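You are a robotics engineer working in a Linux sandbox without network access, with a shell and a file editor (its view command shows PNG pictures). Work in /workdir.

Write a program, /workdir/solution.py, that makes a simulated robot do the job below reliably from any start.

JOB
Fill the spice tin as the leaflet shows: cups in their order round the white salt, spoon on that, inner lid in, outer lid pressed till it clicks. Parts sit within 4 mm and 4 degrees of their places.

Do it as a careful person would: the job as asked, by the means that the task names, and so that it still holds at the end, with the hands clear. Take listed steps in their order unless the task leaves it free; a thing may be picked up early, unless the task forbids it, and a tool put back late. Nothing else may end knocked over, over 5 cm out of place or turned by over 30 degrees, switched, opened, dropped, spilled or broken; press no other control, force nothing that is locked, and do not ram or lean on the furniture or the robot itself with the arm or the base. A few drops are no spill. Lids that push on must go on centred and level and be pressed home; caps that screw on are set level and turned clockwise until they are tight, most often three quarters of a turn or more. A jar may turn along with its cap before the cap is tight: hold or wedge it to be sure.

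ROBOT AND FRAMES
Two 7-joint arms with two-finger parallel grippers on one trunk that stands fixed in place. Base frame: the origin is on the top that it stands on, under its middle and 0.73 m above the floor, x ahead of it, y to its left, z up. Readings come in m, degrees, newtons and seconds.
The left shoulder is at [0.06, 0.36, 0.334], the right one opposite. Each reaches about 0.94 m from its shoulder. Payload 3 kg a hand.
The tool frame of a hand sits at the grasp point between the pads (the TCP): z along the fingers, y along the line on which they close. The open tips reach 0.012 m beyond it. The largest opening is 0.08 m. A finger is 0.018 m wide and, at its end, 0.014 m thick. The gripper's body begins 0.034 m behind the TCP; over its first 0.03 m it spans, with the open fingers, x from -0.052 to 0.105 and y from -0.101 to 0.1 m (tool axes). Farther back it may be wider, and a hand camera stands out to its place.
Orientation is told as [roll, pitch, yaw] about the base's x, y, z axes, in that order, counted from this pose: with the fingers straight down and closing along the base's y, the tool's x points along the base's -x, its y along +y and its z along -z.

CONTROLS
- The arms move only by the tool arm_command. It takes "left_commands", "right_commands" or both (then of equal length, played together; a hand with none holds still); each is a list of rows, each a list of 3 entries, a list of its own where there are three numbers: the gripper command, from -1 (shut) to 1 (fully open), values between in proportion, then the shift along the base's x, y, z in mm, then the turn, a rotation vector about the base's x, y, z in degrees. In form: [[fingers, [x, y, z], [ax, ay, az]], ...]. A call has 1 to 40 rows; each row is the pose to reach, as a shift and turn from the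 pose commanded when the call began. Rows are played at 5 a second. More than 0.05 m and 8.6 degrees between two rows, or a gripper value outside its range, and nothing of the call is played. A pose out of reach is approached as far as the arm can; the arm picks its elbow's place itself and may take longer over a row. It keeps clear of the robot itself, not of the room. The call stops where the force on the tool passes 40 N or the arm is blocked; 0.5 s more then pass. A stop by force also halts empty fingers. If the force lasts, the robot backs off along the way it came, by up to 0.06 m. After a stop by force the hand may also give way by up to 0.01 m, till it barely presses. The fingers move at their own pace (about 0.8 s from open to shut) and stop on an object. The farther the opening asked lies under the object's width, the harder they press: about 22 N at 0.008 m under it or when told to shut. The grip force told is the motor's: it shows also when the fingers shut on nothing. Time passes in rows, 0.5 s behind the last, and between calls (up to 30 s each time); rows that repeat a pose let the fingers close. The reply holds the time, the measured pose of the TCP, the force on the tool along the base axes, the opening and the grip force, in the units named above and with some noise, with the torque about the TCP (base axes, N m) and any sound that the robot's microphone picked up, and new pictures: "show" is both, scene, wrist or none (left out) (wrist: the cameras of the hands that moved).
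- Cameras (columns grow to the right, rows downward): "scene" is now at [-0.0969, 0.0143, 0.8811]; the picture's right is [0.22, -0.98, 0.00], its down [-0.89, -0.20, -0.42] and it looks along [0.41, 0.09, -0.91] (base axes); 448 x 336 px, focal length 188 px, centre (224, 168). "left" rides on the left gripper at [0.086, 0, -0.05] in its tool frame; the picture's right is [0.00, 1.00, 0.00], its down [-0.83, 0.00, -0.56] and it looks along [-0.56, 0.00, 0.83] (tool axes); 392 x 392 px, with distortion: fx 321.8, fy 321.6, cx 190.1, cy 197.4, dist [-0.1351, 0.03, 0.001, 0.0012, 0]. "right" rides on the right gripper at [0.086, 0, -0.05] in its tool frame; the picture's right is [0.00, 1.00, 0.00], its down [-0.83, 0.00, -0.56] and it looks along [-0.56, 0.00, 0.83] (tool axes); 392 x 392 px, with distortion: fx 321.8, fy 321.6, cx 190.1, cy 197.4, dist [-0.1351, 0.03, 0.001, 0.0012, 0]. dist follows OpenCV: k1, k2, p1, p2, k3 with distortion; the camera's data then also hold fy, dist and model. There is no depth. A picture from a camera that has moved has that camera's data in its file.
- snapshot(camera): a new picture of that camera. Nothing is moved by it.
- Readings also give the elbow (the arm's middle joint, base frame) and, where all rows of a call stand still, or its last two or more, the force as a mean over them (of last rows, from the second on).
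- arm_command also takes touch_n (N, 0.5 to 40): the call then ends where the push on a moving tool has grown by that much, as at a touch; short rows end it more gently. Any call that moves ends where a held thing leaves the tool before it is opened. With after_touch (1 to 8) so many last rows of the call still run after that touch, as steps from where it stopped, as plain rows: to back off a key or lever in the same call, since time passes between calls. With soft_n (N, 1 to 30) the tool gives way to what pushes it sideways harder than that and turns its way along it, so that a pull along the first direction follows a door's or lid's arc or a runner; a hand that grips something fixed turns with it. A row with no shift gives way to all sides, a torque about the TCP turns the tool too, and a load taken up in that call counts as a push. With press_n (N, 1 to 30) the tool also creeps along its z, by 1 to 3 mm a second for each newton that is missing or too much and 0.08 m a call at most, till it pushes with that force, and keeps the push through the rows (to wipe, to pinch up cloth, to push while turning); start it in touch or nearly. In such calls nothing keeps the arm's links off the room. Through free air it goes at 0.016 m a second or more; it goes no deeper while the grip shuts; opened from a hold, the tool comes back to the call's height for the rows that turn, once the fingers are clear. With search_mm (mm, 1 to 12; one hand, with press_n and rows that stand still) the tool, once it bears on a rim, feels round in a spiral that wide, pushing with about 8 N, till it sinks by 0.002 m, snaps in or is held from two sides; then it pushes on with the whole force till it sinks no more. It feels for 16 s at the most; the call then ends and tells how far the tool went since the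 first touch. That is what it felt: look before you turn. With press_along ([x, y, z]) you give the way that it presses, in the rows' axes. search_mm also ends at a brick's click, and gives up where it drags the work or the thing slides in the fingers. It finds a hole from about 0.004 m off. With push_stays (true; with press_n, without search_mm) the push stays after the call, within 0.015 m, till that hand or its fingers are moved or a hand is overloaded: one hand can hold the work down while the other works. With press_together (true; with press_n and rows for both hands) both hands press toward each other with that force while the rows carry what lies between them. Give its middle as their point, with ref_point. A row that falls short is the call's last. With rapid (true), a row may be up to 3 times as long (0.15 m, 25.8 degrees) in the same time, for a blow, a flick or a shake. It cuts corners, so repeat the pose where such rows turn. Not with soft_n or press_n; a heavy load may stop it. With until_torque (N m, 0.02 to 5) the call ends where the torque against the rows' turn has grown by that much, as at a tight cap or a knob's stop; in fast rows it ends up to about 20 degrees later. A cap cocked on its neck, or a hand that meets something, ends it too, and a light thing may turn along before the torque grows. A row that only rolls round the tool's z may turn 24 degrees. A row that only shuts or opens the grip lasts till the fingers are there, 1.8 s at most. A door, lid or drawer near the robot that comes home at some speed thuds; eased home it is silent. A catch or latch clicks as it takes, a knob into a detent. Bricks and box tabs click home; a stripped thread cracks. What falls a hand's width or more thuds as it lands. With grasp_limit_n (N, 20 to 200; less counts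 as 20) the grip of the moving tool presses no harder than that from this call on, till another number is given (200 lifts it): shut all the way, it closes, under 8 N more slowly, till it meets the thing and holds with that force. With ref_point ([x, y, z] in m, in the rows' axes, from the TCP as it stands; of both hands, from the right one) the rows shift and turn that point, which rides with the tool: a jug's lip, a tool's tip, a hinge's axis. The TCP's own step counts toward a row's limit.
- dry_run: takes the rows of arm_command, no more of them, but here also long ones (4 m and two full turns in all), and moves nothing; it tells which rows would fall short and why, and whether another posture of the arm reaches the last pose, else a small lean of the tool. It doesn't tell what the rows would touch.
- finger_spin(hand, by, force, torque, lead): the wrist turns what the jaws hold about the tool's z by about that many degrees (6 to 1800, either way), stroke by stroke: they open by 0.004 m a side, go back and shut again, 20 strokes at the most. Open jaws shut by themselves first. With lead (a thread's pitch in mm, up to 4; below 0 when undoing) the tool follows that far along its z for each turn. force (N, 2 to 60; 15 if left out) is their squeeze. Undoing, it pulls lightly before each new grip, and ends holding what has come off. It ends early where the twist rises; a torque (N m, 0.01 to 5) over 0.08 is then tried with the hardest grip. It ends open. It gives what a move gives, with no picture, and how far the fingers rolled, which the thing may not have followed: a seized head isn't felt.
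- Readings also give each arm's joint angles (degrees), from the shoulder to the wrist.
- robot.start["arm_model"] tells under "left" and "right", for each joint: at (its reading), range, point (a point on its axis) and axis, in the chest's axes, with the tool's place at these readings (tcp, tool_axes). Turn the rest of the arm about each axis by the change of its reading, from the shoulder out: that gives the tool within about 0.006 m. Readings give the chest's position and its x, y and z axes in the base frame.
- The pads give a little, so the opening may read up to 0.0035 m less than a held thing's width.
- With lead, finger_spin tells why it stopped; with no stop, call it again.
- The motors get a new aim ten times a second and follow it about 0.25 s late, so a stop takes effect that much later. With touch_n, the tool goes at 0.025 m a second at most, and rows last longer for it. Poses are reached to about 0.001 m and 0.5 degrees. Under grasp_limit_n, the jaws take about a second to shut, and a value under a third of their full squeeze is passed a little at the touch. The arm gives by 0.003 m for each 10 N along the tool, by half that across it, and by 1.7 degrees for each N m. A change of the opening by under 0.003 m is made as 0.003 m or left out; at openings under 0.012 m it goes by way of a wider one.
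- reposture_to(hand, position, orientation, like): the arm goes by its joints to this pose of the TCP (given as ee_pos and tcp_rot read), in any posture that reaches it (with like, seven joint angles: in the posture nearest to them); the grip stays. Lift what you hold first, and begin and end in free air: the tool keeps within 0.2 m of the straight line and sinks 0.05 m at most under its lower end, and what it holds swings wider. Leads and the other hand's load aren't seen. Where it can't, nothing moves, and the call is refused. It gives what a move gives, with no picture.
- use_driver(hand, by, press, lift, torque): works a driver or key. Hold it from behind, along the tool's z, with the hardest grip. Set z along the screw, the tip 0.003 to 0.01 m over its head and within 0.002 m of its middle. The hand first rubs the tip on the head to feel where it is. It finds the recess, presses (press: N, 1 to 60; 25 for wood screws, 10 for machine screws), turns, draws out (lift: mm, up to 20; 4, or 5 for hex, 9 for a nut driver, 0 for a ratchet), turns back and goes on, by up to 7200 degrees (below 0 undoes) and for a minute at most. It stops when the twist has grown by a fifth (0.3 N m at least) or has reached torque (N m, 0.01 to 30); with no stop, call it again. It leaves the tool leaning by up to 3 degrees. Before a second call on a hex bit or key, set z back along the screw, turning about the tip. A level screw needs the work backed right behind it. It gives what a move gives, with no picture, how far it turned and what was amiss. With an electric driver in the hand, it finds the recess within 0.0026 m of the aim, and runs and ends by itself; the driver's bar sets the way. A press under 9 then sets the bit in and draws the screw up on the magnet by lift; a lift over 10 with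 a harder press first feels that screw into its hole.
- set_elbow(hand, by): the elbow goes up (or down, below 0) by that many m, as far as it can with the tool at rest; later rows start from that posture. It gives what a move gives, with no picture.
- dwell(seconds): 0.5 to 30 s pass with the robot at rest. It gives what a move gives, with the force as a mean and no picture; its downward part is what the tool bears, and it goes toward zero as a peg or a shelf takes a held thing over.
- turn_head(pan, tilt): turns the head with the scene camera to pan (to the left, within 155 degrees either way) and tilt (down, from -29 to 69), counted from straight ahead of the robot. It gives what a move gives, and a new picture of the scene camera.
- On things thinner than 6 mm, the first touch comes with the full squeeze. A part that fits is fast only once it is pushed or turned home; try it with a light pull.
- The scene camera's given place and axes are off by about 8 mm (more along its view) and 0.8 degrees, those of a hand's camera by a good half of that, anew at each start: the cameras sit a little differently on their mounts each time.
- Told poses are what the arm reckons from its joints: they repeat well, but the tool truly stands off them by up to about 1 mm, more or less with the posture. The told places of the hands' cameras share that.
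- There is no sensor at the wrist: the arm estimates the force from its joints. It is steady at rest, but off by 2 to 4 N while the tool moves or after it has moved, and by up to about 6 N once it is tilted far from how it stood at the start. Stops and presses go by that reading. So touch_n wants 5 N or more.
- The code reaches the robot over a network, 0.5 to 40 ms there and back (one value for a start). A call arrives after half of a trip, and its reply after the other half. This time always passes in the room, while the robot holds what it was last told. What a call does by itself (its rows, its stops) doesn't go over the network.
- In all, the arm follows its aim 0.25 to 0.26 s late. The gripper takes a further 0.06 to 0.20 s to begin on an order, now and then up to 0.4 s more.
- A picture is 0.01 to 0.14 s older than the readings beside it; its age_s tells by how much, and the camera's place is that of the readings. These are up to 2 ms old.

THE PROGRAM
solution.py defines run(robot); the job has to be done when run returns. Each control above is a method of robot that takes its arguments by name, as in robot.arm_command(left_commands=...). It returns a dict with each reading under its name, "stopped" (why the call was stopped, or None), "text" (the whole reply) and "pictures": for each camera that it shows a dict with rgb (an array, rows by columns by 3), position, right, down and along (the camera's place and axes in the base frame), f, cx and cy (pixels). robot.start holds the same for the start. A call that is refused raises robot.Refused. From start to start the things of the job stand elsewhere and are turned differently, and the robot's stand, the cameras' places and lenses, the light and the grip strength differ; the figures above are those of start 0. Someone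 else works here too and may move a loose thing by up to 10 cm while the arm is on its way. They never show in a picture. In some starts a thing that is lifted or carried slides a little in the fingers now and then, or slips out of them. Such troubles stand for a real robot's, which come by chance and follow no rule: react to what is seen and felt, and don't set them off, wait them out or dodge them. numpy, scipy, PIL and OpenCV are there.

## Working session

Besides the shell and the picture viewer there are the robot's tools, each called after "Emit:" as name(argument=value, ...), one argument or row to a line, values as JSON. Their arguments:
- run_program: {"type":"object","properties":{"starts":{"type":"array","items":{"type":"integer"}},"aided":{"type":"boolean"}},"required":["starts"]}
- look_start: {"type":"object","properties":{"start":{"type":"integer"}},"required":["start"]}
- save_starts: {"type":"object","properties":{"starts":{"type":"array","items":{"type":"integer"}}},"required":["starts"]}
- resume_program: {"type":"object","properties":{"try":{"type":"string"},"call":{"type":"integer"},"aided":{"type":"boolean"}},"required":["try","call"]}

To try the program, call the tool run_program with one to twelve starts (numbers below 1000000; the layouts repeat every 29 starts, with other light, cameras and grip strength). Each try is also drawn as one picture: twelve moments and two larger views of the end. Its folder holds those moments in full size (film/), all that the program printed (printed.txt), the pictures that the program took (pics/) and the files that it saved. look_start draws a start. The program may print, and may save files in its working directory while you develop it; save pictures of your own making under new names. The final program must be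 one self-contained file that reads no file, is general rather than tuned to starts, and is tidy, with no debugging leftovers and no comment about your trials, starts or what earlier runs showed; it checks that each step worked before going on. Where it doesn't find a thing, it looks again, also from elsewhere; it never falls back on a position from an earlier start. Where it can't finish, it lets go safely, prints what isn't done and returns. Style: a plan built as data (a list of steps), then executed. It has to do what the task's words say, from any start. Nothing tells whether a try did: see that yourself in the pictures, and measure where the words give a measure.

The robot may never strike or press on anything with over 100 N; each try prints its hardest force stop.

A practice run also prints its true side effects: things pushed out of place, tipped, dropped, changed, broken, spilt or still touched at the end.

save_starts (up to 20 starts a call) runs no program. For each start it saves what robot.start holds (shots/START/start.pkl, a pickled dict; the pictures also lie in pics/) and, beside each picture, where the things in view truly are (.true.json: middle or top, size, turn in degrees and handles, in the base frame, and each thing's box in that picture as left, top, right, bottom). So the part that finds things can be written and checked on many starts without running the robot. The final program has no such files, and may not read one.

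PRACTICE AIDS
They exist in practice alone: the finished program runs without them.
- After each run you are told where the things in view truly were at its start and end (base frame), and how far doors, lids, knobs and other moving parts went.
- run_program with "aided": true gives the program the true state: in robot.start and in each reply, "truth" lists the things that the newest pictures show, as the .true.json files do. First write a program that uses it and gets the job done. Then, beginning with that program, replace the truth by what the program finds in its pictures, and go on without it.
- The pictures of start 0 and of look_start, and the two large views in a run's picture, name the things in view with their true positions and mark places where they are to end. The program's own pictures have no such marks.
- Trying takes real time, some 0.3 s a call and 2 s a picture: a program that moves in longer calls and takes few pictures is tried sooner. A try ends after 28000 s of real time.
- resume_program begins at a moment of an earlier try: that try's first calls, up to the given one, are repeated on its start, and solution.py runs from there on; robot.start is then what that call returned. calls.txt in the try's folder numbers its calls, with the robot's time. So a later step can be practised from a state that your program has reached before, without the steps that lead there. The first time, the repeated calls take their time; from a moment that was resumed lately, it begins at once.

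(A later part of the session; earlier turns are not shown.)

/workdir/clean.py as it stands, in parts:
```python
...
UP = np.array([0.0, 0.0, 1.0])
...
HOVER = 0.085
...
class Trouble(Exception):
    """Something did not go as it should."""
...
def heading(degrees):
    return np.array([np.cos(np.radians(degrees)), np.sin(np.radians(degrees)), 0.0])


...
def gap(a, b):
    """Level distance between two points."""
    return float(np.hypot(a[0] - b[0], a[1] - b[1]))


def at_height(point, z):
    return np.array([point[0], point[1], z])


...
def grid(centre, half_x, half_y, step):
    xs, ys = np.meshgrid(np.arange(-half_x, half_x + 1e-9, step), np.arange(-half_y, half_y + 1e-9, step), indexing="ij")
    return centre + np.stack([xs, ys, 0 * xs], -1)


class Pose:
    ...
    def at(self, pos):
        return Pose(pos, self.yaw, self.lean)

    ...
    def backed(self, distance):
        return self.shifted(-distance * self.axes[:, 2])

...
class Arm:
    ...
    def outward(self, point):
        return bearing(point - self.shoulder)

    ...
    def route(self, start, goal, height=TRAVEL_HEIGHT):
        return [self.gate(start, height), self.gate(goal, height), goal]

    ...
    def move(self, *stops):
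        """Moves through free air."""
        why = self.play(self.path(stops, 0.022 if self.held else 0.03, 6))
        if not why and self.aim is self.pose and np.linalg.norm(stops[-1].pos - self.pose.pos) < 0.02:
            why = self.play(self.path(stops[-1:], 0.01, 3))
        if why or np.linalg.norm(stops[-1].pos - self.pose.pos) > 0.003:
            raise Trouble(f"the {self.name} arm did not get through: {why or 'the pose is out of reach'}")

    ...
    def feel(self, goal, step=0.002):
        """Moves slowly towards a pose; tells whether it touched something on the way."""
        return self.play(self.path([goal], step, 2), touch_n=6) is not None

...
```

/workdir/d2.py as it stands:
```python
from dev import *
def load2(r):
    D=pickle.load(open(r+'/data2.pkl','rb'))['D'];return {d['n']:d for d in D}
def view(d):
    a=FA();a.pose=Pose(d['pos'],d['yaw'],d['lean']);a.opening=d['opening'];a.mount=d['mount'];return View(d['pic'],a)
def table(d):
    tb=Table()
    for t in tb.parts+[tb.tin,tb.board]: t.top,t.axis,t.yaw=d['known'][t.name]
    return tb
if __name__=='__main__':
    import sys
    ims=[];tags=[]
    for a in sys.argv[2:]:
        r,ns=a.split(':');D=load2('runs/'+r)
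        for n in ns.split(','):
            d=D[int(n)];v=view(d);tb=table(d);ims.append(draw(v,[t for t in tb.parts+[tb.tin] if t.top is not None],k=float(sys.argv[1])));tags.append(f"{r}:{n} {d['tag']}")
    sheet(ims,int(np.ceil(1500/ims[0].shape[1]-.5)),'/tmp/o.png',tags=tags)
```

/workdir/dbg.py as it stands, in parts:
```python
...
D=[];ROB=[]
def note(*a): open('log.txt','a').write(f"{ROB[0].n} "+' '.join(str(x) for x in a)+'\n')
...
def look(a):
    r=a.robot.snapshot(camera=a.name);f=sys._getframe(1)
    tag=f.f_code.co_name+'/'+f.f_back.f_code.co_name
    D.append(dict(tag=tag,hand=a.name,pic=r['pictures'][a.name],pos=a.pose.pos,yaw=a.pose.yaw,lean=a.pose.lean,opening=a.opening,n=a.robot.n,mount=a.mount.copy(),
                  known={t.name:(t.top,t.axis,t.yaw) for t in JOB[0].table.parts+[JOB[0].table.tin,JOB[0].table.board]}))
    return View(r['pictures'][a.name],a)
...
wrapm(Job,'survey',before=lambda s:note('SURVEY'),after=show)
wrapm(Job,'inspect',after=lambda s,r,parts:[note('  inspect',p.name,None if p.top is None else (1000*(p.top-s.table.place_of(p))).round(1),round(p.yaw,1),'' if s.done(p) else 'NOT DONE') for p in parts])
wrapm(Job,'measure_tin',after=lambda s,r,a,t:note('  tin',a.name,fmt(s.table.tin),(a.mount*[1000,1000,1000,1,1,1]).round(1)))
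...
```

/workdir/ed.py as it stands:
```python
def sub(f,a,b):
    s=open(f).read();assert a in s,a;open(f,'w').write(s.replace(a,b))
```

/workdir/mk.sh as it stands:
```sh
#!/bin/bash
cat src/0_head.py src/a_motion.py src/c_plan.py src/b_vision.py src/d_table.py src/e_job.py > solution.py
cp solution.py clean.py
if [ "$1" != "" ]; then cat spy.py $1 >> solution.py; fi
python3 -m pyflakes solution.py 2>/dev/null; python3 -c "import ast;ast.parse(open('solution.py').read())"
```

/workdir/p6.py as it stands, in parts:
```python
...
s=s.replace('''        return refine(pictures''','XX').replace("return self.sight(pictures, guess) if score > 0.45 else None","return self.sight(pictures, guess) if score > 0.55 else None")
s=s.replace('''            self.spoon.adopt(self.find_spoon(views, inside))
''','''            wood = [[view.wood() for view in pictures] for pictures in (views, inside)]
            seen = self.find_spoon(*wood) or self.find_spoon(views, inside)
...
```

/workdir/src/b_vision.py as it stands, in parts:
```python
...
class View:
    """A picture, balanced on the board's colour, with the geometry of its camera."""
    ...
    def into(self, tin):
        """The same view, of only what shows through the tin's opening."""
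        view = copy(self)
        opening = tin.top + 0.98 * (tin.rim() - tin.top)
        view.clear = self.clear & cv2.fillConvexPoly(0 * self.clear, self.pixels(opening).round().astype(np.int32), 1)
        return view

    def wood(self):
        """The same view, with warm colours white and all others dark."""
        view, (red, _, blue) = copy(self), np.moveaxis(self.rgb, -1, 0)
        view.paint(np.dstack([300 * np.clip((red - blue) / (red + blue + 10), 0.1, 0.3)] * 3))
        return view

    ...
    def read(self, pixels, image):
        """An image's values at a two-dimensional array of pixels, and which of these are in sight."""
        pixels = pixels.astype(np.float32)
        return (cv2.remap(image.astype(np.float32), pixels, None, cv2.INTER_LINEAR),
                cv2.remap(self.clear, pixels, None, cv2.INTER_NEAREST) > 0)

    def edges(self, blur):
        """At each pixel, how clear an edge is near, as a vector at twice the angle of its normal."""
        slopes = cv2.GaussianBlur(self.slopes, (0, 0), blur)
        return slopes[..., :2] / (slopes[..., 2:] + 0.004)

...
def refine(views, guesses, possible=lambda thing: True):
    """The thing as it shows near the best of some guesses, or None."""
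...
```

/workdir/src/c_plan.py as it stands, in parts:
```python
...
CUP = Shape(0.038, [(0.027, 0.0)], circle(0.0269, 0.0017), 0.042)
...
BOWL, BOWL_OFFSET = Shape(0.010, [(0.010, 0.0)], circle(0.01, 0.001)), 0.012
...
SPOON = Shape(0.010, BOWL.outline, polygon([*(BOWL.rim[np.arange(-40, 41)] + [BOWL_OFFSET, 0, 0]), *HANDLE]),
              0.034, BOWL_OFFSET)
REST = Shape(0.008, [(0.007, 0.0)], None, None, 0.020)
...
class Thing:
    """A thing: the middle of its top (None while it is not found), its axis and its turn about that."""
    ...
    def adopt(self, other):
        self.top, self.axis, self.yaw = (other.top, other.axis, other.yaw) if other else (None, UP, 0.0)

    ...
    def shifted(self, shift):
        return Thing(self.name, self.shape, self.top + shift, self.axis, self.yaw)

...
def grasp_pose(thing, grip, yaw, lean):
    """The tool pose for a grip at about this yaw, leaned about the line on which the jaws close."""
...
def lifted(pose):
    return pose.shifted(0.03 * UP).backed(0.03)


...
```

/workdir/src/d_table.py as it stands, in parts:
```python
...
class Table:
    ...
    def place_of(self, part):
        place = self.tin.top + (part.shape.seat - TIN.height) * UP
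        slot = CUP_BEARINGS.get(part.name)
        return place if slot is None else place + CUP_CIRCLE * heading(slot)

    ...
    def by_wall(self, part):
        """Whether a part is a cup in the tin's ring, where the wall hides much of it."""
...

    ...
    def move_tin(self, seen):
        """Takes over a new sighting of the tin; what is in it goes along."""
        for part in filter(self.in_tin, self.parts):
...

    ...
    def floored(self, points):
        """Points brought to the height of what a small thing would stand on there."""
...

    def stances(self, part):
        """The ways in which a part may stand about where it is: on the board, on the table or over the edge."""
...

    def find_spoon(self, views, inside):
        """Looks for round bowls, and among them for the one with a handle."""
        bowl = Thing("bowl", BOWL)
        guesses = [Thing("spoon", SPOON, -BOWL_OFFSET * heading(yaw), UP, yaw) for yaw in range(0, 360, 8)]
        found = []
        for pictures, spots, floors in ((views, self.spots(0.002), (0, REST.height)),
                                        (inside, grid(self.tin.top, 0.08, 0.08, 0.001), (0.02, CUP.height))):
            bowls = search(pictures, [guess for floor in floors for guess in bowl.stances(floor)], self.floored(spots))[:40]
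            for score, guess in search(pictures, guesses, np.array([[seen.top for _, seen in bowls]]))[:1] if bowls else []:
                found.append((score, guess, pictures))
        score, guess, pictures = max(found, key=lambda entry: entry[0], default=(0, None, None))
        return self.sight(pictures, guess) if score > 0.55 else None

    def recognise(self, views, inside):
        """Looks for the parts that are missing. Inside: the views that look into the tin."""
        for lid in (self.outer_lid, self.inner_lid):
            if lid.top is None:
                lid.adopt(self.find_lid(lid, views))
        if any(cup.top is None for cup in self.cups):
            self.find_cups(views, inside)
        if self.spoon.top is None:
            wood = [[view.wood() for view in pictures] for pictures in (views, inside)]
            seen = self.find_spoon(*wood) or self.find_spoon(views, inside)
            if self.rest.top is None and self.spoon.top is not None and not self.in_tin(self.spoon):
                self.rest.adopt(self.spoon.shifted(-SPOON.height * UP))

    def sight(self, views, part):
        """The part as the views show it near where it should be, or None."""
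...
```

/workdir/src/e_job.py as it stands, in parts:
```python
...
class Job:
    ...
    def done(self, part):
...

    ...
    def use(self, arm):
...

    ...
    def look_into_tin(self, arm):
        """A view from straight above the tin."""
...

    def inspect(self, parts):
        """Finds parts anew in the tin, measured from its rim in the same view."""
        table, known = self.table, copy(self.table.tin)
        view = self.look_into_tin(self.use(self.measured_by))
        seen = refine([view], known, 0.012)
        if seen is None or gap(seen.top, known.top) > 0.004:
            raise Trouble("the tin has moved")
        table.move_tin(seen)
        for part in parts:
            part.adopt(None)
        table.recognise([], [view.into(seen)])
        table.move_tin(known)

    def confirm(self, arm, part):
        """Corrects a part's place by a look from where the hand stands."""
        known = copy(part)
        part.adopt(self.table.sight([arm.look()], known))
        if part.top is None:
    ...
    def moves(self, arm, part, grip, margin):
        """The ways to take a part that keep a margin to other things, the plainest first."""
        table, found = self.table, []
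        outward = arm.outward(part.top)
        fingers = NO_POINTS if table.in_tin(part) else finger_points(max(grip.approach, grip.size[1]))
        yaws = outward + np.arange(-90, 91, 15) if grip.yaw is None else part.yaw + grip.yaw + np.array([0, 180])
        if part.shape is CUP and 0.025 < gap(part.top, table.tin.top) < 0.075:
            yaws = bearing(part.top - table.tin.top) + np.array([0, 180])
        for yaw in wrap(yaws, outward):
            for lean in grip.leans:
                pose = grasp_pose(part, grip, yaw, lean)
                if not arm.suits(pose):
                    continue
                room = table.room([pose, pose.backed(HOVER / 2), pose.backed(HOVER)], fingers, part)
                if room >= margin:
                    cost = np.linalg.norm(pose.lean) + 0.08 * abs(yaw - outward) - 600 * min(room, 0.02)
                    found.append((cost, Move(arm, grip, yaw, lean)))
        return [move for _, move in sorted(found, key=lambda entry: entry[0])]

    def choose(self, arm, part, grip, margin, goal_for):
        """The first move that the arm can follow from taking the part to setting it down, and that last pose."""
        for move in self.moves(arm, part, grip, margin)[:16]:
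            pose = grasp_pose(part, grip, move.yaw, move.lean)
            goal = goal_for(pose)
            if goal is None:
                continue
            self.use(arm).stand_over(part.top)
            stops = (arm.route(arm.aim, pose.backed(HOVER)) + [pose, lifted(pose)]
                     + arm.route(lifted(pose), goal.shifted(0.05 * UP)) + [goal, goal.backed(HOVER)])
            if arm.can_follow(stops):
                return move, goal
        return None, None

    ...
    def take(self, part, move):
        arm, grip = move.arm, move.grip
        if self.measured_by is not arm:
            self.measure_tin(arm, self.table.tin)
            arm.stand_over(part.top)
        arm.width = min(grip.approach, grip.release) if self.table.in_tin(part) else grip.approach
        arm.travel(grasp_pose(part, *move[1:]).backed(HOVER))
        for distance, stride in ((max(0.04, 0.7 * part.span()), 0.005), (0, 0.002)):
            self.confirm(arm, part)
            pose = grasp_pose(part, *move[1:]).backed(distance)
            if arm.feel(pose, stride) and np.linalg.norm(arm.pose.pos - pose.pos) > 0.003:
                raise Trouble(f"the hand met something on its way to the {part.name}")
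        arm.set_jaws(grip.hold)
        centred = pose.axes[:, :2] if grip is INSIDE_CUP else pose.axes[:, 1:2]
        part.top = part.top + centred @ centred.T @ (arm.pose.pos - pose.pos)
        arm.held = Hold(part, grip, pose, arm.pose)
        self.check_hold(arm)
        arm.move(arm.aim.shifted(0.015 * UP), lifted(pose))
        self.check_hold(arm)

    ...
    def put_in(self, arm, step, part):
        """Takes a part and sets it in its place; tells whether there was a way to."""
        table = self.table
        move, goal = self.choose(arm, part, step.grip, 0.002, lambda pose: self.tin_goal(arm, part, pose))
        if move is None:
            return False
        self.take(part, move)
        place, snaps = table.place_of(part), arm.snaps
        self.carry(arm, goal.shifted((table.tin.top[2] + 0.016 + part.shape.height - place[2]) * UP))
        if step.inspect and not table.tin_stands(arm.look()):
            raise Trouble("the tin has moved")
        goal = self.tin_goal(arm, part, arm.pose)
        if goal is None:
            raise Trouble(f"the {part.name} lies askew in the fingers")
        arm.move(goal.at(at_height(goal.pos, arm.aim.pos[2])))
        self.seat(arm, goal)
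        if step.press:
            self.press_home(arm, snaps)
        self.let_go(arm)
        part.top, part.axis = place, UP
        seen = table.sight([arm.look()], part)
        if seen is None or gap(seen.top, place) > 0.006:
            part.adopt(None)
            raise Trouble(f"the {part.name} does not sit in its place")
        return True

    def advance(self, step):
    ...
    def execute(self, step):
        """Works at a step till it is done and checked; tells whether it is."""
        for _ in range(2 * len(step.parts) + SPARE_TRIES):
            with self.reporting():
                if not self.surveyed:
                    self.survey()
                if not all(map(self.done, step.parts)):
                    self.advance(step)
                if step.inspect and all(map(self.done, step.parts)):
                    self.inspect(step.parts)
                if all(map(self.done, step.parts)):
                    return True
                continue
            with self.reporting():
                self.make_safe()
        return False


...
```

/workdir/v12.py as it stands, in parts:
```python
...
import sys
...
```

```bash
cd /workdir; cat > p7.py <<'E'
from ed import sub
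f='src/d_table.py'
s=open(f).read()
a=s.index('    def find_spoon(');b=s.index('    def recognise(')
s=s[:a]+'''    def find_spoon(self, views, inside):
        """Looks for round bowls, and among them for the one with a handle: first by its colour, then by any edges."""
        guesses = [Thing("spoon", SPOON, -BOWL_OFFSET * heading(yaw), UP, yaw) for yaw in range(0, 360, 8)]
        for tint in (View.wood, copy):
            found = []
            for pictures, spots, floors in ((views, self.spots(0.002), (0, REST.height)),
                                            (inside, grid(self.tin.top, 0.08, 0.08, 0.001), (0.02, CUP.height))):
                tinted, ways = list(map(tint, pictures)), [way for floor in floors for way in Thing("bowl", BOWL).stances(floor)]
                bowls = [bowl.top for _, bowl in search(tinted, ways, self.floored(spots))[:40]]
                if bowls:
                    found += [(score, guess, pictures) for score, guess in search(tinted, guesses, np.array([bowls]))[:1]]
            score, guess, pictures = max(found, key=lambda entry: entry[0], default=(0, None, None))
            if score > 0.55:
                return self.sight(pictures, guess)
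        return None

'''+s[b:]
s=s.replace('''            wood = [[view.wood() for view in pictures] for pictures in (views, inside)]
            seen = self.find_spoon(*wood) or self.find_spoon(views, inside)
''','''            self.spoon.adopt(self.find_spoon(views, inside))
''')
open(f,'w').write(s)
f='src/e_job.py'
sub(f,"seen = refine([view], known, 0.012)","seen = refine([view], [known])")
sub(f,'''        table.move_tin(known)

''','''        table.move_tin(known)
        for part in parts:
            if part.top is None:
                raise Trouble(f"the {part.name} is not to be seen in the tin")

''')
sub(f,"if part.shape is CUP and 0.025 < gap(part.top, table.tin.top) < 0.075:","if table.by_wall(part):")
sub(f,'''            stops = (arm.route(arm.aim, pose.backed(HOVER)) + [pose, lifted(pose)]''','''            closer = pose.shifted(-0.007 * heading(arm.outward(part.top)))
            stops = (arm.route(arm.aim, pose.backed(HOVER)) + [closer, lifted(pose)]''')
sub(f,'''            self.confirm(arm, part)
            pose = grasp_pose(part, *move[1:]).backed(distance)
            if arm.feel(pose, stride) and np.linalg.norm(arm.pose.pos - pose.pos) > 0.003:
                raise Trouble(f"the hand met something on its way to the {part.name}")''','''            if not self.table.by_wall(part):
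                self.confirm(arm, part)
            pose = grasp_pose(part, *move[1:]).backed(distance)
            arm.feel(pose, stride)
            if np.linalg.norm(arm.pose.pos - pose.pos) > 0.003:
                raise Trouble(f"the hand did not get to the {part.name}")''')
sub(f,'''        arm.move(goal.at(at_height(goal.pos, arm.aim.pos[2])))
''','''        off_wall = 0.04 * (table.tin.top - place)
        arm.move(goal.at(at_height(goal.pos + off_wall, arm.aim.pos[2])))
''')
sub(f,'''        seen = table.sight([arm.look()], part)
        if seen is None or gap(seen.top, place) > 0.006:
            part.adopt(None)
            raise Trouble(f"the {part.name} does not sit in its place")
        return True
''','''        if step.inspect:
            self.inspect(arm, list(filter(table.in_tin, step.parts)))
        else:
            self.confirm(arm, part)
            part.top = place
        return True
''')
sub(f,'''    def inspect(self, parts):''','''    def inspect(self, arm, parts):''')
sub(f,"view = self.look_into_tin(self.use(self.measured_by))","view = self.look_into_tin(arm)")
sub(f,'''                if step.inspect and all(map(self.done, step.parts)):
                    self.inspect(step.parts)
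''','')
sub('dbg.py',"after=lambda s,r,parts:[note('  inspect',p.name,None if p.top is None else (1000*(p.top-s.table.place_of(p))).round(1),round(p.yaw,1),'' if s.done(p) else 'NOT DONE') for p in parts])",
 "after=lambda s,r,a,parts:note('  inspect',*[f\"{p.name[:4]}{(1000*(p.top-s.table.place_of(p)))[:2].round(1)}\"+(f'{p.yaw:.1f}' if p.shape is SPOON else '')+('' if s.done(p) else ' NOT DONE') for p in parts]))")
E
python3 p7.py; ./mk.sh dbg.py; cat > v21.py <<'E'
from d2 import *
import sys
r=sys.argv[1];D=load2(r);ds=list(D.values());i=0
_s=search
def search(views,guesses,shifts,slack=.0012):
    o=_s(views,guesses,shifts,slack)
    if len(guesses)==45 and o: print('      spoon score',round(o[0][0],2),o[0][1].top*1000)
    return o
import dev;dev.search=search
while i<len(ds):
    if ds[i]['tag']=='tour/survey':
        j=i
        while ds[j]['tag']=='tour/survey': j+=1
        k=j
        while ds[k]['tag']!='tour/look_into_tin': k+=1
        V=[view({**d,'mount':ds[k]['mount']}) for d in ds[i:j]];tb=table(ds[k]);print(ds[i]['n'],len(V),k-j)
        for p in tb.parts: p.adopt(None)
        tb.recognise(V,[view(ds[k]).into(tb.tin)])
        print('   ',*[f"{p.name[:4]}{None if p.top is None else (p.top*1000).round()}" for p in tb.parts],round(tb.spoon.yaw));i=k
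        if ds[i]['n']>450: break
    i+=1
E
OMP_NUM_THREADS=1 python3 v21.py runs/028_start21
```

```text
7 6 6
      spoon score 0.88 [251.57 354.52  30.  ]
      spoon score 0.39 [399.1  -55.24  60.  ]
    salt[188. 343.  50.] turm[501. 283.  50.] nige[299. 183.  50.] chil[409. 189.  50.] fenn[141. 166.  45.] rock[430. 266.  50.] cumi[312. 373.  50.] spoo[252. 354.  30.] inne[ 443. -161.   33.] oute[ 204. -218.   49.] 91
175 6 6
      spoon score 0.87 [252.87 356.12  30.  ]
      spoon score 0.48 [289.22 -44.83  42.  ]
    salt[189. 344.  50.] turm[402.  29.  54.] nige[373. -21.  54.] chil[317. -20.  54.] fenn[291.  29.  54.] rock[318.  77.  54.] cumi[312. 373.  50.] spoo[253. 355.  30.] inne[ 443. -163.   33.] oute[ 204. -217.   49.] 90
269 6 6
      spoon score 0.83 [252.63 355.76  30.  ]
      spoon score 0.44 [288.49 -42.24  42.  ]
    salt[186. 352.  50.] turm[402.  29.  54.] nige[373. -21.  54.] chil[318. -20.  54.] fenn[291.  30.  54.] rock[318.  78.  54.] cumi[372.  75.  54.] spoo[253. 355.  30.] inne[ 444. -164.   33.] oute[ 204. -218.   49.] 90
358 6 6
      spoon score 0.84 [248.12 357.02  22.  ]
      spoon score 0.49 [297.5   57.68  46.  ]
    salt[346.  28.  54.] turm[402.  28.  54.] nige[373. -21.  54.] chil[317. -20.  54.] fenn[290.  30.  54.] rock[318.  78.  54.] cumi[372.  75.  54.] spoo[249. 356.  22.] inne[ 443. -162.   33.] oute[ 202. -216.   49.] 89
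405 6 6
      spoon score 0.86 [250.86 356.44  30.  ]
      spoon score 0.49 [297.58  57.43  46.  ]
    salt[346.  28.  54.] turm[403.  28.  54.] nige[374. -21.  54.] chil[318. -20.  54.] fenn[291.  29.  54.] rock[318.  78.  54.] cumi[373.  75.  54.] spoo[252. 356.  30.] inne[ 445. -162.   33.] oute[ 203. -217.   49.] 90
452 6 6
      spoon score 0.84 [251.68 356.89  30.  ]
      spoon score 0.43 [321.17 107.7   60.  ]
    salt[346.  28.  54.] turm[402.  29.  54.] nige[373. -20.  54.] chil[318. -19.  54.] fenn[291.  30.  54.] rock[318.  78.  54.] cumi[372.  76.  54.] spoo[252. 356.  30.] inne[ 444. -162.   33.] oute[ 204. -217.   49.] 90
```

```bash
cd /workdir; cat > p8.py <<'E'
f='src/d_table.py'
s=open(f).read()
a=s.index('    def find_spoon(');b=s.index('    def recognise(')
s=s[:a]+'''    def find_spoon(self, views, inside):
        """Looks for round bowls, and among them for the one with a handle: first by its colour, then by any edges."""
        guesses = [Thing("spoon", SPOON, -BOWL_OFFSET * heading(yaw), UP, yaw) for yaw in range(0, 360, 8)]
        places = []
        for pictures, spots, floors in ((views, self.spots(0.002), (0, REST.height)),
                                        (inside, grid(self.tin.top, 0.08, 0.08, 0.001), (0.02, CUP.height))):
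            ways = [way for floor in floors for way in Thing("bowl", BOWL).stances(floor)]
            bowls = [bowl.top for _, bowl in search(pictures, ways, self.floored(spots))[:60]]
            places += [(pictures, np.array([bowls]))] if bowls else []
        for tint in (View.wood, copy):
            found = [(score, guess, pictures) for pictures, bowls in places
                     for score, guess in search(list(map(tint, pictures)), guesses, bowls)[:1] if score > 0.55]
            if found:
                _, guess, pictures = max(found, key=lambda entry: entry[0])
                return self.sight(pictures, guess)
        return None

'''+s[b:]
open(f,'w').write(s)
E
python3 p8.py; ./mk.sh dbg.py; OMP_NUM_THREADS=1 python3 v21.py runs/028_start21 | cut -c1-250 & OMP_NUM_THREADS=1 python3 v12.py; wait
```

```text
022_start16  b[ 12. -13.][0. 1.]0.2 turmeric [-7.  1. -2.] t25/12 da14 dy0; 18s
022_start6   b[-2. -6.][3. 1.]0.5 26s
022_start8   b[ 9. 11.][2. 2.]0.3 19s
025_start29  b[-2.  1.][3. 1.]-0.0 19s
025_start31  b[-11.  -4.][1. 1.]0.4 24s
025_start32  b[ 1. 18.][4. 1.]-0.0 28s
025_start33  b[  9. -15.][1. 1.]0.2 15s
7 6 6
      spoon score 0.82 [251.24 356.58  30.  ]
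      spoon score 0.39 [412.89 -56.72  42.  ]
    salt[188. 343.  50.] turm[501. 283.  50.] nige[299. 183.  50.] chil[409. 189.  50.] fenn[141. 166.  45.] rock[430. 266.  50.] cumi[312. 373.  50.] spoo[252. 354.  30.] inne[ 443. -161.   33.] oute[ 204. -218.   49.] 90
175 6 6
      spoon score 0.85 [252.55 356.18  30.  ]
      spoon score 0.43 [321.71 106.83  60.  ]
    salt[189. 344.  50.] turm[402.  29.  54.] nige[373. -21.  54.] chil[317. -20.  54.] fenn[291.  29.  54.] rock[318.  77.  54.] cumi[312. 373.  50.] spoo[253. 355.  30.] inne[ 443. -163.   33.] oute[ 204. -217.   49.] 90
269 6 6
      spoon score 0.79 [252.63 357.76  30.  ]
      spoon score 0.39 [322.86 109.1   60.  ]
    salt[186. 352.  50.] turm[402.  29.  54.] nige[373. -21.  54.] chil[318. -20.  54.] fenn[291.  30.  54.] rock[318.  78.  54.] cumi[372.  75.  54.] spoo[253. 355.  30.] inne[ 444. -164.   33.] oute[ 204. -218.   49.] 90
358 6 6
      spoon score 0.8 [251.79 357.08  30.  ]
      spoon score 0.48 [345.49  85.32  46.  ]
    salt[346.  28.  54.] turm[402.  28.  54.] nige[373. -21.  54.] chil[317. -20.  54.] fenn[290.  30.  54.] rock[318.  78.  54.] cumi[372.  75.  54.] spoo[252. 355.  30.] inne[ 443. -162.   33.] oute[ 202. -216.   49.] 90
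405 6 6
      spoon score 0.83 [250.86 358.44  30.  ]
      spoon score 0.48 [345.56  85.07  46.  ]
    salt[346.  28.  54.] turm[403.  28.  54.] nige[374. -21.  54.] chil[318. -20.  54.] fenn[291.  29.  54.] rock[318.  78.  54.] cumi[373.  75.  54.] spoo[252. 356.  30.] inne[ 445. -162.   33.] oute[ 203. -217.   49.] 90
452 6 6
      spoon score 0.84 [251.68 356.89  30.  ]
      spoon score 0.43 [321.17 107.7   60.  ]
    salt[346.  28.  54.] turm[402.  29.  54.] nige[373. -20.  54.] chil[318. -19.  54.] fenn[291.  30.  54.] rock[318.  78.  54.] cumi[372.  76.  54.] spoo[252. 356.  30.] inne[ 444. -162.   33.] oute[ 204. -217.   49.] 90
025_start34  b[23.  8.][2. 1.]-0.2 25s
025_start35  b[-0.  9.][4. 3.]0.3 22s
025_start36  b[-10.  -4.][1. 1.]0.1 14s
025_start37  b[ -3. -11.][ 6. -0.]0.0 13s
025_start38  b[-6.  1.][2. 1.]-0.1 14s
025_start39  b[-1.  4.][3. 2.]0.3 15s
026_start41  b[ -5. -12.][1. 3.]0.4 16s
026_start42  b[24.  4.][1. 1.]0.1 16s
026_start43  b[11. 15.][-2.  0.]-0.1 turmeric [ 2.  4. -7.] t22/0 da22 dy0; 16s
026_start44  b[-1. 16.][2. 0.]-0.1 16s
026_start46  b[-12. -14.][ 1. -0.]0.1 15s
026_start49  b[-0. -8.][2. 2.]0.8 15s
026_start66  b[7. 2.][4. 1.]0.0 15s
027_start1   b[-13.   7.][1. 3.]0.3 tin [-1.  4.  0.] t0/0 da0 dy0; nigella [-1.  4.  0.] t0/0 da0 dy0; 15s
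027_start16  b[ 12. -13.][0. 1.]0.0 turmeric [-6.  1. -2.] t25/12 da13 dy0; 15s
027_start18  b[19.  7.][1. 1.]-0.0 14s
027_start19  b[-8. -1.][2. 2.]0.6 15s
027_start40  b[-24.  11.][1. 1.]0.3 15s
027_start41  b[ -4. -12.][1. 3.]0.4 15s
027_start44  b[-1. 16.][2. 1.]-0.2 15s
027_start46  b[-12. -14.][ 2. -0.]0.2 15s
```

Emit:
run_program(
  starts=[21,23,24,25,26,27,28,50],
)

```text
start 21: the program ran to its end; ended at 633 s after 370 calls; force stops 0; side effects: none; picture: runs/029_start21/film.png
truly, at the start (base frame, m): spice tin middle [0.346, 0.03, 0.047], turned -90.0 degrees; salt cup middle [0.188, 0.344, 0.031], turned -78.0 degrees; turmeric cup middle [0.501, 0.282, 0.031], turned -98.0 degrees; nigella cup middle [0.299, 0.183, 0.031], turned 136.0 degrees; chilli cup middle [0.409, 0.188, 0.031], turned 166.0 degrees; fennel cup middle [0.147, 0.166, 0.027], turned 120.0 degrees; rock salt cup middle [0.431, 0.265, 0.031], turned -90.0 degrees; cumin cup middle [0.312, 0.373, 0.031], turned -147.0 degrees; inner lid middle [0.443, -0.162, 0.023], turned -90.0 degrees; glass-topped lid middle [0.203, -0.216, 0.031], turned -88.0 degrees; red towel middle [0.271, 0.528, 0.025], its own corners [[0.364, 0.456, 0.001], [0.257, 0.548, 0.001], [0.221, 0.462, 0.001], [0.352, 0.572, 0.001]], 21% lying open; spice tin leaflet middle [0.646, 0.03, 0.133], turned -90.0 degrees
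truly, at the end (base frame, m): spice tin middle [0.346, 0.03, 0.047], turned -90.0 degrees; salt cup middle [0.346, 0.029, 0.035], turned -120.0 degrees; turmeric cup middle [0.404, 0.029, 0.035], turned -85.0 degrees; nigella cup middle [0.375, -0.02, 0.035], turned 115.0 degrees; chilli cup middle [0.318, -0.019, 0.035], turned 134.0 degrees; fennel cup middle [0.292, 0.029, 0.035], turned 142.0 degrees; rock salt cup middle [0.318, 0.077, 0.035], turned -134.0 degrees; cumin cup middle [0.374, 0.078, 0.035], turned 92.0 degrees; spice spoon middle [0.345, 0.03, 0.041], turned -91.0 degrees; inner lid middle [0.347, 0.029, 0.065], turned -85.0 degrees; glass-topped lid middle [0.346, 0.03, 0.091], turned -79.0 degrees; red towel middle [0.271, 0.528, 0.025], its own corners [[0.364, 0.456, 0.001], [0.257, 0.548, 0.001], [0.221, 0.462, 0.001], [0.352, 0.572, 0.001]], 21% lying open
Trouble: the fennel lies otherwise than it seemed
The tin is filled and closed.

start 23: the program ran to its end; ended at 596 s after 346 calls; force stops 0; side effects: none; picture: runs/029_start23/film.png
truly, at the start (base frame, m): spice tin middle [0.332, 0.003, 0.047], turned 4.0 degrees; salt cup middle [0.511, 0.27, 0.031], turned 118.0 degrees; turmeric cup middle [0.187, 0.147, 0.031], turned 24.0 degrees; nigella cup middle [0.17, 0.286, 0.031], turned 18.0 degrees; chilli cup middle [0.389, 0.144, 0.031], turned 86.0 degrees; fennel cup middle [0.165, 0.0, 0.031], turned -22.0 degrees; rock salt cup middle [0.379, 0.337, 0.031], turned -120.0 degrees; cumin cup middle [0.335, 0.246, 0.031], turned -61.0 degrees; inner lid middle [0.443, -0.212, 0.023], turned -90.0 degrees; glass-topped lid middle [0.235, -0.225, 0.031], turned -84.0 degrees; spice tin leaflet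 middle [0.646, -0.02, 0.133], turned -90.0 degrees; red towel middle [0.271, 0.478, 0.025], its own corners [[0.364, 0.406, 0.001], [0.257, 0.498, 0.001], [0.221, 0.412, 0.001], [0.352, 0.522, 0.001]], 21% lying open
truly, at the end (base frame, m): spice tin middle [0.332, 0.003, 0.047], turned 4.0 degrees; salt cup middle [0.332, 0.003, 0.035], turned 75.0 degrees; turmeric cup middle [0.39, 0.004, 0.035], turned 37.0 degrees; nigella cup middle [0.361, -0.046, 0.035], turned -9.0 degrees; chilli cup middle [0.303, -0.046, 0.035], turned 45.0 degrees; fennel cup middle [0.277, 0.004, 0.035], turned 7.0 degrees; rock salt cup middle [0.304, 0.052, 0.035], turned -177.0 degrees; cumin cup middle [0.36, 0.052, 0.035], turned -158.0 degrees; spice spoon middle [0.332, 0.005, 0.041], turned -90.0 degrees; inner lid middle [0.332, 0.003, 0.065], turned -87.0 degrees; glass-topped lid middle [0.332, 0.003, 0.091], turned -68.0 degrees; red towel middle [0.271, 0.478, 0.025], its own corners [[0.364, 0.406, 0.001], [0.257, 0.498, 0.001], [0.221, 0.412, 0.001], [0.352, 0.522, 0.001]], 21% lying open
The tin is filled and closed.

start 24: the program ran to its end; ended at 691 s after 407 calls; force stops 0; side effects: none; picture: runs/029_start24/film.png
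truly, at the start (base frame, m): spice tin middle [0.346, -0.12, 0.047], turned -90.0 degrees; salt cup middle [0.418, 0.223, 0.031], turned 66.0 degrees; turmeric cup middle [0.174, 0.005, 0.031], turned -10.0 degrees; nigella cup middle [0.341, 0.2, 0.031], turned -90.0 degrees; chilli cup middle [0.473, 0.036, 0.031], turned 132.0 degrees; fennel cup middle [0.21, 0.117, 0.031], turned -1.0 degrees; rock salt cup middle [0.453, 0.121, 0.031], turned -22.0 degrees; cumin cup middle [0.168, 0.188, 0.031], turned -8.0 degrees; spice spoon middle [0.251, 0.205, 0.025], turned -90.0 degrees; inner lid middle [0.439, -0.331, 0.023], turned 92.0 degrees; glass-topped lid middle [0.229, -0.495, 0.028], turned 9.0 degrees; spice tin leaflet middle [0.646, -0.12, 0.133], turned -90.0 degrees; teal styling board middle [0.351, -0.12, 0.006], turned -90.0 degrees
truly, at the end (base frame, m): spice tin middle [0.346, -0.12, 0.047], turned -90.0 degrees; salt cup middle [0.346, -0.119, 0.035], turned 28.0 degrees; turmeric cup middle [0.403, -0.12, 0.035], turned 38.0 degrees; nigella cup middle [0.374, -0.169, 0.035], turned -121.0 degrees; chilli cup middle [0.319, -0.168, 0.035], turned 5.0 degrees; fennel cup middle [0.29, -0.118, 0.035], turned 60.0 degrees; rock salt cup middle [0.318, -0.071, 0.035], turned -51.0 degrees; cumin cup middle [0.374, -0.071, 0.035], turned -71.0 degrees; spice spoon middle [0.346, -0.118, 0.041], turned -90.0 degrees; inner lid middle [0.347, -0.122, 0.065], turned 122.0 degrees; glass-topped lid middle [0.346, -0.12, 0.091], turned 54.0 degrees; red towel middle [0.271, 0.378, 0.025], its own corners [[0.364, 0.306, 0.001], [0.257, 0.398, 0.001], [0.221, 0.312, 0.001], [0.351, 0.423, 0.001]], 21% lying open
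Trouble: the turmeric is not where it was
The tin is filled and closed.

start 25: the program ran to its end; ended at 629 s after 360 calls; force stops 0; side effects: none; picture: runs/029_start25/film.png
truly, at the start (base frame, m): spice tin middle [0.346, 0.08, 0.047], turned -90.0 degrees; salt cup middle [0.339, 0.326, 0.031], turned 15.0 degrees; turmeric cup middle [0.205, 0.109, 0.031], turned 18.0 degrees; nigella cup middle [0.513, 0.367, 0.031], turned 143.0 degrees; chilli cup middle [0.441, 0.23, 0.031], turned -90.0 degrees; fennel cup middle [0.239, 0.278, 0.031], turned -143.0 degrees; rock salt cup middle [0.431, 0.315, 0.031], turned -90.0 degrees; inner lid middle [0.443, -0.112, 0.023], turned -90.0 degrees; glass-topped lid middle [0.205, -0.193, 0.031], turned -79.0 degrees; spice tin leaflet middle [0.646, 0.08, 0.133], turned -90.0 degrees; red towel middle [0.271, 0.578, 0.025], its own corners [[0.364, 0.506, 0.001], [0.257, 0.598, 0.001], [0.221, 0.512, 0.001], [0.352, 0.622, 0.001]], 21% lying open; teal styling board middle [0.351, 0.08, 0.006], turned -90.0 degrees
truly, at the end (base frame, m): spice tin middle [0.346, 0.08, 0.047], turned -90.0 degrees; salt cup middle [0.346, 0.079, 0.035], turned -69.0 degrees; turmeric cup middle [0.404, 0.08, 0.035], turned 48.0 degrees; nigella cup middle [0.375, 0.03, 0.035], turned 82.0 degrees; chilli cup middle [0.317, 0.03, 0.035], turned -131.0 degrees; fennel cup middle [0.291, 0.08, 0.035], turned -74.0 degrees; rock salt cup middle [0.319, 0.128, 0.035], turned -143.0 degrees; cumin cup middle [0.375, 0.129, 0.035], turned 167.0 degrees; spice spoon middle [0.346, 0.081, 0.041], turned -90.0 degrees; inner lid middle [0.348, 0.079, 0.065], turned -83.0 degrees; glass-topped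 lid middle [0.346, 0.08, 0.091], turned -70.0 degrees; red towel middle [0.271, 0.578, 0.025], its own corners [[0.364, 0.506, 0.001], [0.257, 0.598, 0.001], [0.221, 0.512, 0.001], [0.352, 0.622, 0.001]], 21% lying open
The tin is filled and closed.

start 26: the program ran to its end; ended at 564 s after 328 calls; force stops 0; side effects: none; picture: runs/029_start26/film.png
truly, at the start (base frame, m): spice tin middle [0.34, -0.003, 0.047], turned -89.0 degrees; salt cup middle [0.423, 0.352, 0.031], turned 99.0 degrees; turmeric cup middle [0.504, 0.297, 0.031], turned 133.0 degrees; nigella cup middle [0.172, 0.241, 0.031], turned 22.0 degrees; chilli cup middle [0.477, 0.083, 0.031], turned 160.0 degrees; fennel cup middle [0.201, 0.016, 0.031], turned 134.0 degrees; rock salt cup middle [0.423, 0.232, 0.031], turned -89.0 degrees; cumin cup middle [0.333, 0.232, 0.031], turned -89.0 degrees; inner lid middle [0.439, -0.194, 0.023], turned -89.0 degrees; glass-topped lid middle [0.222, -0.313, 0.031], turned -9.0 degrees; spice tin leaflet middle [0.65, 0.024, 0.133], turned -90.0 degrees; red towel middle [0.271, 0.478, 0.025], its own corners [[0.364, 0.406, 0.001], [0.257, 0.498, 0.001], [0.221, 0.412, 0.001], [0.352, 0.522, 0.001]], 21% lying open; teal styling board middle [0.345, -0.003, 0.006], turned -89.0 degrees
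truly, at the end (base frame, m): spice tin middle [0.341, -0.002, 0.047], turned -90.0 degrees; salt cup middle [0.34, -0.004, 0.035], turned 46.0 degrees; turmeric cup middle [0.398, -0.002, 0.035], turned 142.0 degrees; nigella cup middle [0.368, -0.053, 0.035], turned 27.0 degrees; chilli cup middle [0.311, -0.052, 0.035], turned 46.0 degrees; fennel cup middle [0.286, -0.002, 0.035], turned 172.0 degrees; rock salt cup middle [0.313, 0.046, 0.035], turned -129.0 degrees; cumin cup middle [0.368, 0.045, 0.035], turned 176.0 degrees; spice spoon middle [0.339, -0.001, 0.041], turned -92.0 degrees; inner lid middle [0.341, -0.003, 0.065], turned -87.0 degrees; glass-topped lid middle [0.341, -0.002, 0.091], turned 23.0 degrees; red towel middle [0.271, 0.478, 0.025], its own corners [[0.364, 0.406, 0.001], [0.257, 0.498, 0.001], [0.221, 0.412, 0.001], [0.352, 0.522, 0.001]], 21% lying open; spoon rest middle [0.242, 0.321, 0.016], turned -89.0 degrees
The tin is filled and closed.

start 27: the program ran to its end; ended at 598 s after 344 calls; force stops 0; side effects: none; picture: runs/029_start27/film.png
truly, at the start (base frame, m): spice tin middle [0.346, -0.02, 0.047], turned -90.0 degrees; salt cup middle [0.168, 0.153, 0.031], turned -141.0 degrees; turmeric cup middle [0.172, 0.248, 0.031], turned 109.0 degrees; nigella cup middle [0.518, 0.259, 0.031], turned 117.0 degrees; chilli cup middle [0.482, 0.039, 0.031], turned -166.0 degrees; fennel cup middle [0.174, -0.082, 0.031], turned -117.0 degrees; rock salt cup middle [0.424, 0.247, 0.031], turned 11.0 degrees; cumin cup middle [0.424, 0.351, 0.031], turned -150.0 degrees; inner lid middle [0.443, -0.212, 0.023], turned -90.0 degrees; glass-topped lid middle [0.225, -0.248, 0.031], turned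 -6.0 degrees; spice tin leaflet middle [0.649, -0.037, 0.133], turned -90.0 degrees; red towel middle [0.271, 0.478, 0.025], its own corners [[0.364, 0.406, 0.001], [0.257, 0.498, 0.001], [0.221, 0.412, 0.001], [0.352, 0.522, 0.001]], 21% lying open
truly, at the end (base frame, m): spice tin middle [0.346, -0.02, 0.047], turned -90.0 degrees; salt cup middle [0.348, -0.022, 0.035], turned -163.0 degrees; turmeric cup middle [0.404, -0.02, 0.035], turned -92.0 degrees; nigella cup middle [0.376, -0.068, 0.035], turned 69.0 degrees; chilli cup middle [0.319, -0.069, 0.035], turned 80.0 degrees; fennel cup middle [0.29, -0.02, 0.035], turned -102.0 degrees; rock salt cup middle [0.319, 0.029, 0.035], turned -31.0 degrees; cumin cup middle [0.374, 0.029, 0.035], turned 95.0 degrees; spice spoon middle [0.348, -0.02, 0.041], turned -92.0 degrees; inner lid middle [0.347, -0.02, 0.065], turned -87.0 degrees; glass-topped lid middle [0.346, -0.02, 0.091], turned 10.0 degrees; red towel middle [0.271, 0.478, 0.025], its own corners [[0.364, 0.406, 0.001], [0.257, 0.498, 0.001], [0.221, 0.412, 0.001], [0.352, 0.522, 0.001]], 21% lying open
The tin is filled and closed.

start 28: the program ran to its end; ended at 758 s after 453 calls; force stops 1, the hardest at 40 N; side effects: none; picture: runs/029_start28/film.png
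truly, at the start (base frame, m): spice tin middle [0.346, -0.02, 0.047], turned -90.0 degrees; salt cup middle [0.481, 0.32, 0.031], turned 153.0 degrees; turmeric cup middle [0.174, -0.026, 0.031], turned -65.0 degrees; nigella cup middle [0.348, 0.322, 0.031], turned -131.0 degrees; chilli cup middle [0.483, 0.063, 0.031], turned -68.0 degrees; fennel cup middle [0.151, 0.172, 0.028], turned -28.0 degrees; rock salt cup middle [0.426, 0.232, 0.031], turned -62.0 degrees; cumin cup middle [0.179, 0.291, 0.031], turned -92.0 degrees; inner lid middle [0.443, -0.212, 0.023], turned -90.0 degrees; glass-topped lid middle [0.228, -0.331, 0.031], turned 177.0 degrees; spice tin leaflet middle [0.646, -0.02, 0.133], turned -90.0 degrees; teal styling board middle [0.351, -0.02, 0.006], turned -90.0 degrees
truly, at the end (base frame, m): spice tin middle [0.351, -0.016, 0.047], turned -90.0 degrees; salt cup middle [0.35, -0.017, 0.035], turned 104.0 degrees; turmeric cup middle [0.409, -0.016, 0.035], turned -37.0 degrees; nigella cup middle [0.381, -0.064, 0.035], turned -180.0 degrees; chilli cup middle [0.323, -0.065, 0.035], turned 177.0 degrees; fennel cup middle [0.295, -0.015, 0.035], turned 15.0 degrees; rock salt cup middle [0.324, 0.033, 0.035], turned -103.0 degrees; cumin cup middle [0.38, 0.032, 0.035], turned 178.0 degrees; spice spoon middle [0.349, -0.016, 0.041], turned -91.0 degrees; inner lid middle [0.352, -0.018, 0.065], turned -87.0 degrees; glass-topped lid middle [0.351, -0.016, 0.091], turned -141.0 degrees; red towel middle [0.271, 0.478, 0.025], its own corners [[0.364, 0.406, 0.001], [0.257, 0.498, 0.001], [0.221, 0.412, 0.001], [0.352, 0.522, 0.001]], 21% lying open
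Trouble: the outer lid does not go down into its place
Trouble: the right arm did not get through: stopped in row 26 (right hand): the force on the tool passed its limit at 40 N (the readings are from after the stop); the commanded pose is now the measured one
The tin is filled and closed.

start 50: the program ran to its end; ended at 725 s after 421 calls; force stops 0; side effects: none; picture: runs/029_start50/film.png
truly, at the start (base frame, m): spice tin middle [0.346, 0.03, 0.047], turned -90.0 degrees; salt cup middle [0.188, 0.344, 0.031], turned -78.0 degrees; turmeric cup middle [0.501, 0.282, 0.031], turned -98.0 degrees; nigella cup middle [0.299, 0.183, 0.031], turned 136.0 degrees; chilli cup middle [0.409, 0.188, 0.031], turned 166.0 degrees; fennel cup middle [0.147, 0.166, 0.027], turned 120.0 degrees; rock salt cup middle [0.431, 0.265, 0.031], turned -90.0 degrees; cumin cup middle [0.312, 0.373, 0.031], turned -147.0 degrees; spice spoon middle [0.251, 0.355, 0.025], turned -90.0 degrees; inner lid middle [0.443, -0.162, 0.023], turned -90.0 degrees; glass-topped lid middle [0.203, -0.216, 0.031], turned -88.0 degrees; red towel middle [0.271, 0.528, 0.025], its own corners [[0.364, 0.456, 0.001], [0.257, 0.548, 0.001], [0.221, 0.462, 0.001], [0.352, 0.572, 0.001]], 21% lying open
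truly, at the end (base frame, m): spice tin middle [0.346, 0.03, 0.047], turned -90.0 degrees; salt cup middle [0.347, 0.03, 0.035], turned -120.0 degrees; turmeric cup middle [0.404, 0.031, 0.035], turned -89.0 degrees; nigella cup middle [0.376, -0.019, 0.035], turned 112.0 degrees; chilli cup middle [0.318, -0.019, 0.035], turned 132.0 degrees; fennel cup middle [0.292, 0.03, 0.035], turned 141.0 degrees; rock salt cup middle [0.319, 0.079, 0.035], turned -135.0 degrees; cumin cup middle [0.375, 0.079, 0.035], turned 90.0 degrees; spice spoon middle [0.346, 0.032, 0.041], turned -91.0 degrees; inner lid middle [0.348, 0.031, 0.065], turned -85.0 degrees; glass-topped lid middle [0.346, 0.03, 0.091], turned -79.0 degrees; red towel middle [0.271, 0.528, 0.025], its own corners [[0.364, 0.456, 0.001], [0.257, 0.548, 0.001], [0.221, 0.462, 0.001], [0.352, 0.572, 0.001]], 21% lying open; spoon rest middle [0.251, 0.355, 0.016], turned -90.0 degrees
Trouble: the left arm did not get through: stopped in row 7 (left hand): the held thing left the tool; the commanded pose is now the measured one
The tin is filled and closed.
```

```bash
cd /workdir; grep -n -A60 "TAKE outer" runs/029_start28/log.txt | head -50 | cut -c1-160; grep -n "stopped in row 26" runs/029_start28/spy.txt | cut -c1-40; grep -B6 -A22 TROUBLE runs/029_start50/log.txt | cut -c1-160
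```

```text
75:303 TAKE outer lid right yaw 9 lean 35 size (0.025, 0.035)
76-323   tin right [347.8, -20.1, 82.0] t0@0 [-6.9  0.3 -3.1 -0.3  0.4 -0.3]
77-326   sight outer lid [229.4, -330.9, 49.0] t0@0 [0.1 3.5 0. ]
78-328   sight outer lid [229.4, -330.7, 49.0] t0@0 [-0.   0.2  0. ]
79-335   down 10.5 o 0.0311
80-337   down 9.0 o 0.0311
81-339   down 8.6 o 0.0311
82-341   down 7.4 o 0.0311
83-344   down 6.1 o 0.0311
84-347   down 7.1 o 0.0311
85-349   down 7.2 o 0.0311
86-351   down 7.4 o 0.0311
87-353   down 6.2 o 0.0311
88-355   down 6.6 o 0.0311
89-357   down 8.6 o 0.0311
90-359   down 7.0 o 0.0311
91-361   down 7.2 o 0.0311
92-361 TROUBLE the outer lid does not go down into its place
93-362 TROUBLE the right arm did not get through: stopped in row 26 (right hand): the force on the tool passed its limit at 40 N (the readings are from after th
94-367 SURVEY
95-405   tin left [350.6, -14.6, 82.0] t0@0 [ 4.7  0.1  3.   0.4  0.3 -0.3]
96-408     board [351.3, -18.7, 12.0] t0@0
97-408     tin [350.6, -14.6, 82.0] t0@0
98-408     salt [351.1, -15.4, 54.0] t0@0
99-408     turmeric [407.9, -14.6, 54.0] t0@0
100-408     nigella [380.1, -62.1, 54.0] t0@0
101-408     chilli [322.5, -64.0, 54.0] t0@0
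102-408     fennel [294.5, -13.8, 54.0] t0@0
103-408     rock salt [322.6, 34.0, 54.0] t0@0
104-408     cumin [378.1, 33.8, 54.0] t0@0
105-408     spoon [348.8, -13.4, 46.0] t0@0 yaw 88.9
106-408     inner lid [350.6, -14.6, 75.0] t0@0
107-408     outer lid [246.8, -330.3, 49.0] t0@0
108:411 TAKE outer lid right yaw 9 lean 28 size (0.025, 0.035)
109-431   tin right [352.2, -15.5, 82.0] t0@0 [-7.6  0.2 -2.8 -0.3  0.5 -0.2]
110-434   sight outer lid [248.7, -330.7, 49.0] t0@0 [ 1.9 -0.4  0. ]
111-436   sight outer lid [248.9, -330.9, 49.0] t0@0 [ 0.2 -0.2  0. ]
112-444   down 0.3 o 0.0311
113-452   sight outer lid [352.5, -15.8, 110.0] t0@0 [ 0.3 -0.2  0. ]
114-453 cpu 30
362:362 arm_command right {} t=624.1 [0.
267   sight spoon [250.1, 355.3, 30.0] t0@0 yaw 89.0 [-0.7 -0.3  0. ]
274   down -0.2 o 0.0429
279   sight spoon [400.9, 355.4, 22.0] t0@0 yaw 89.5 [-0.1  0.6  0. ]
281 TAKE spoon left yaw -90 lean 0 size (0.004, 0.0095)
283   sight spoon [402.2, 356.1, 22.0] t0@0 yaw 89.7 [1.2 0.7 0. ]
285   sight spoon [402.1, 356.6, 22.0] t0@0 yaw 90.1 [-0.   0.5  0. ]
290 TROUBLE the left arm did not get through: stopped in row 7 (left hand): the held thing left the tool; the commanded pose is now the measured one
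294 SURVEY
332   tin left [346.7, 31.0, 82.0] t0@0 [-3.6 -2.4  1.4 -0.5  0.4 -0.7]
335     board [354.5, 31.4, 12.0] t0@0
335     tin [346.7, 31.0, 82.0] t0@0
335     salt [346.9, 31.4, 54.0] t0@0
335     turmeric [403.7, 32.4, 54.0] t0@0
335     nigella [375.3, -18.0, 54.0] t0@0
335     chilli [318.3, -18.4, 54.0] t0@0
335     fennel [291.9, 31.4, 54.0] t0@0
335     rock salt [318.8, 80.0, 54.0] t0@0
335     cumin [374.7, 80.2, 54.0] t0@0
335     spoon [391.7, 287.0, 22.0] t0@0 yaw 89.4
335     inner lid [444.6, -160.7, 33.0] t0@0
335     outer lid [204.1, -217.2, 49.0] t0@0
338 TAKE spoon left yaw -91 lean 0 size (0.004, 0.0095)
340   sight spoon [390.2, 286.6, 22.0] t0@0 yaw 89.2 [-1.5 -0.4  0. ]
342   sight spoon [390.6, 285.5, 22.0] t0@0 yaw 89.0 [ 0.4 -1.1  0. ]
351   down 0.1 o 0.0074
358   inspect spoo[-0.7  1.6]89.1
360 TAKE inner lid left yaw -54 lean 0 size (0.017, 0.025)
362   sight inner lid [442.8, -161.4, 33.0] t0@0 [-1.7 -0.7  0. ]
364   sight inner lid [442.9, -161.2, 33.0] t0@0 [0.1 0.2 0. ]
```

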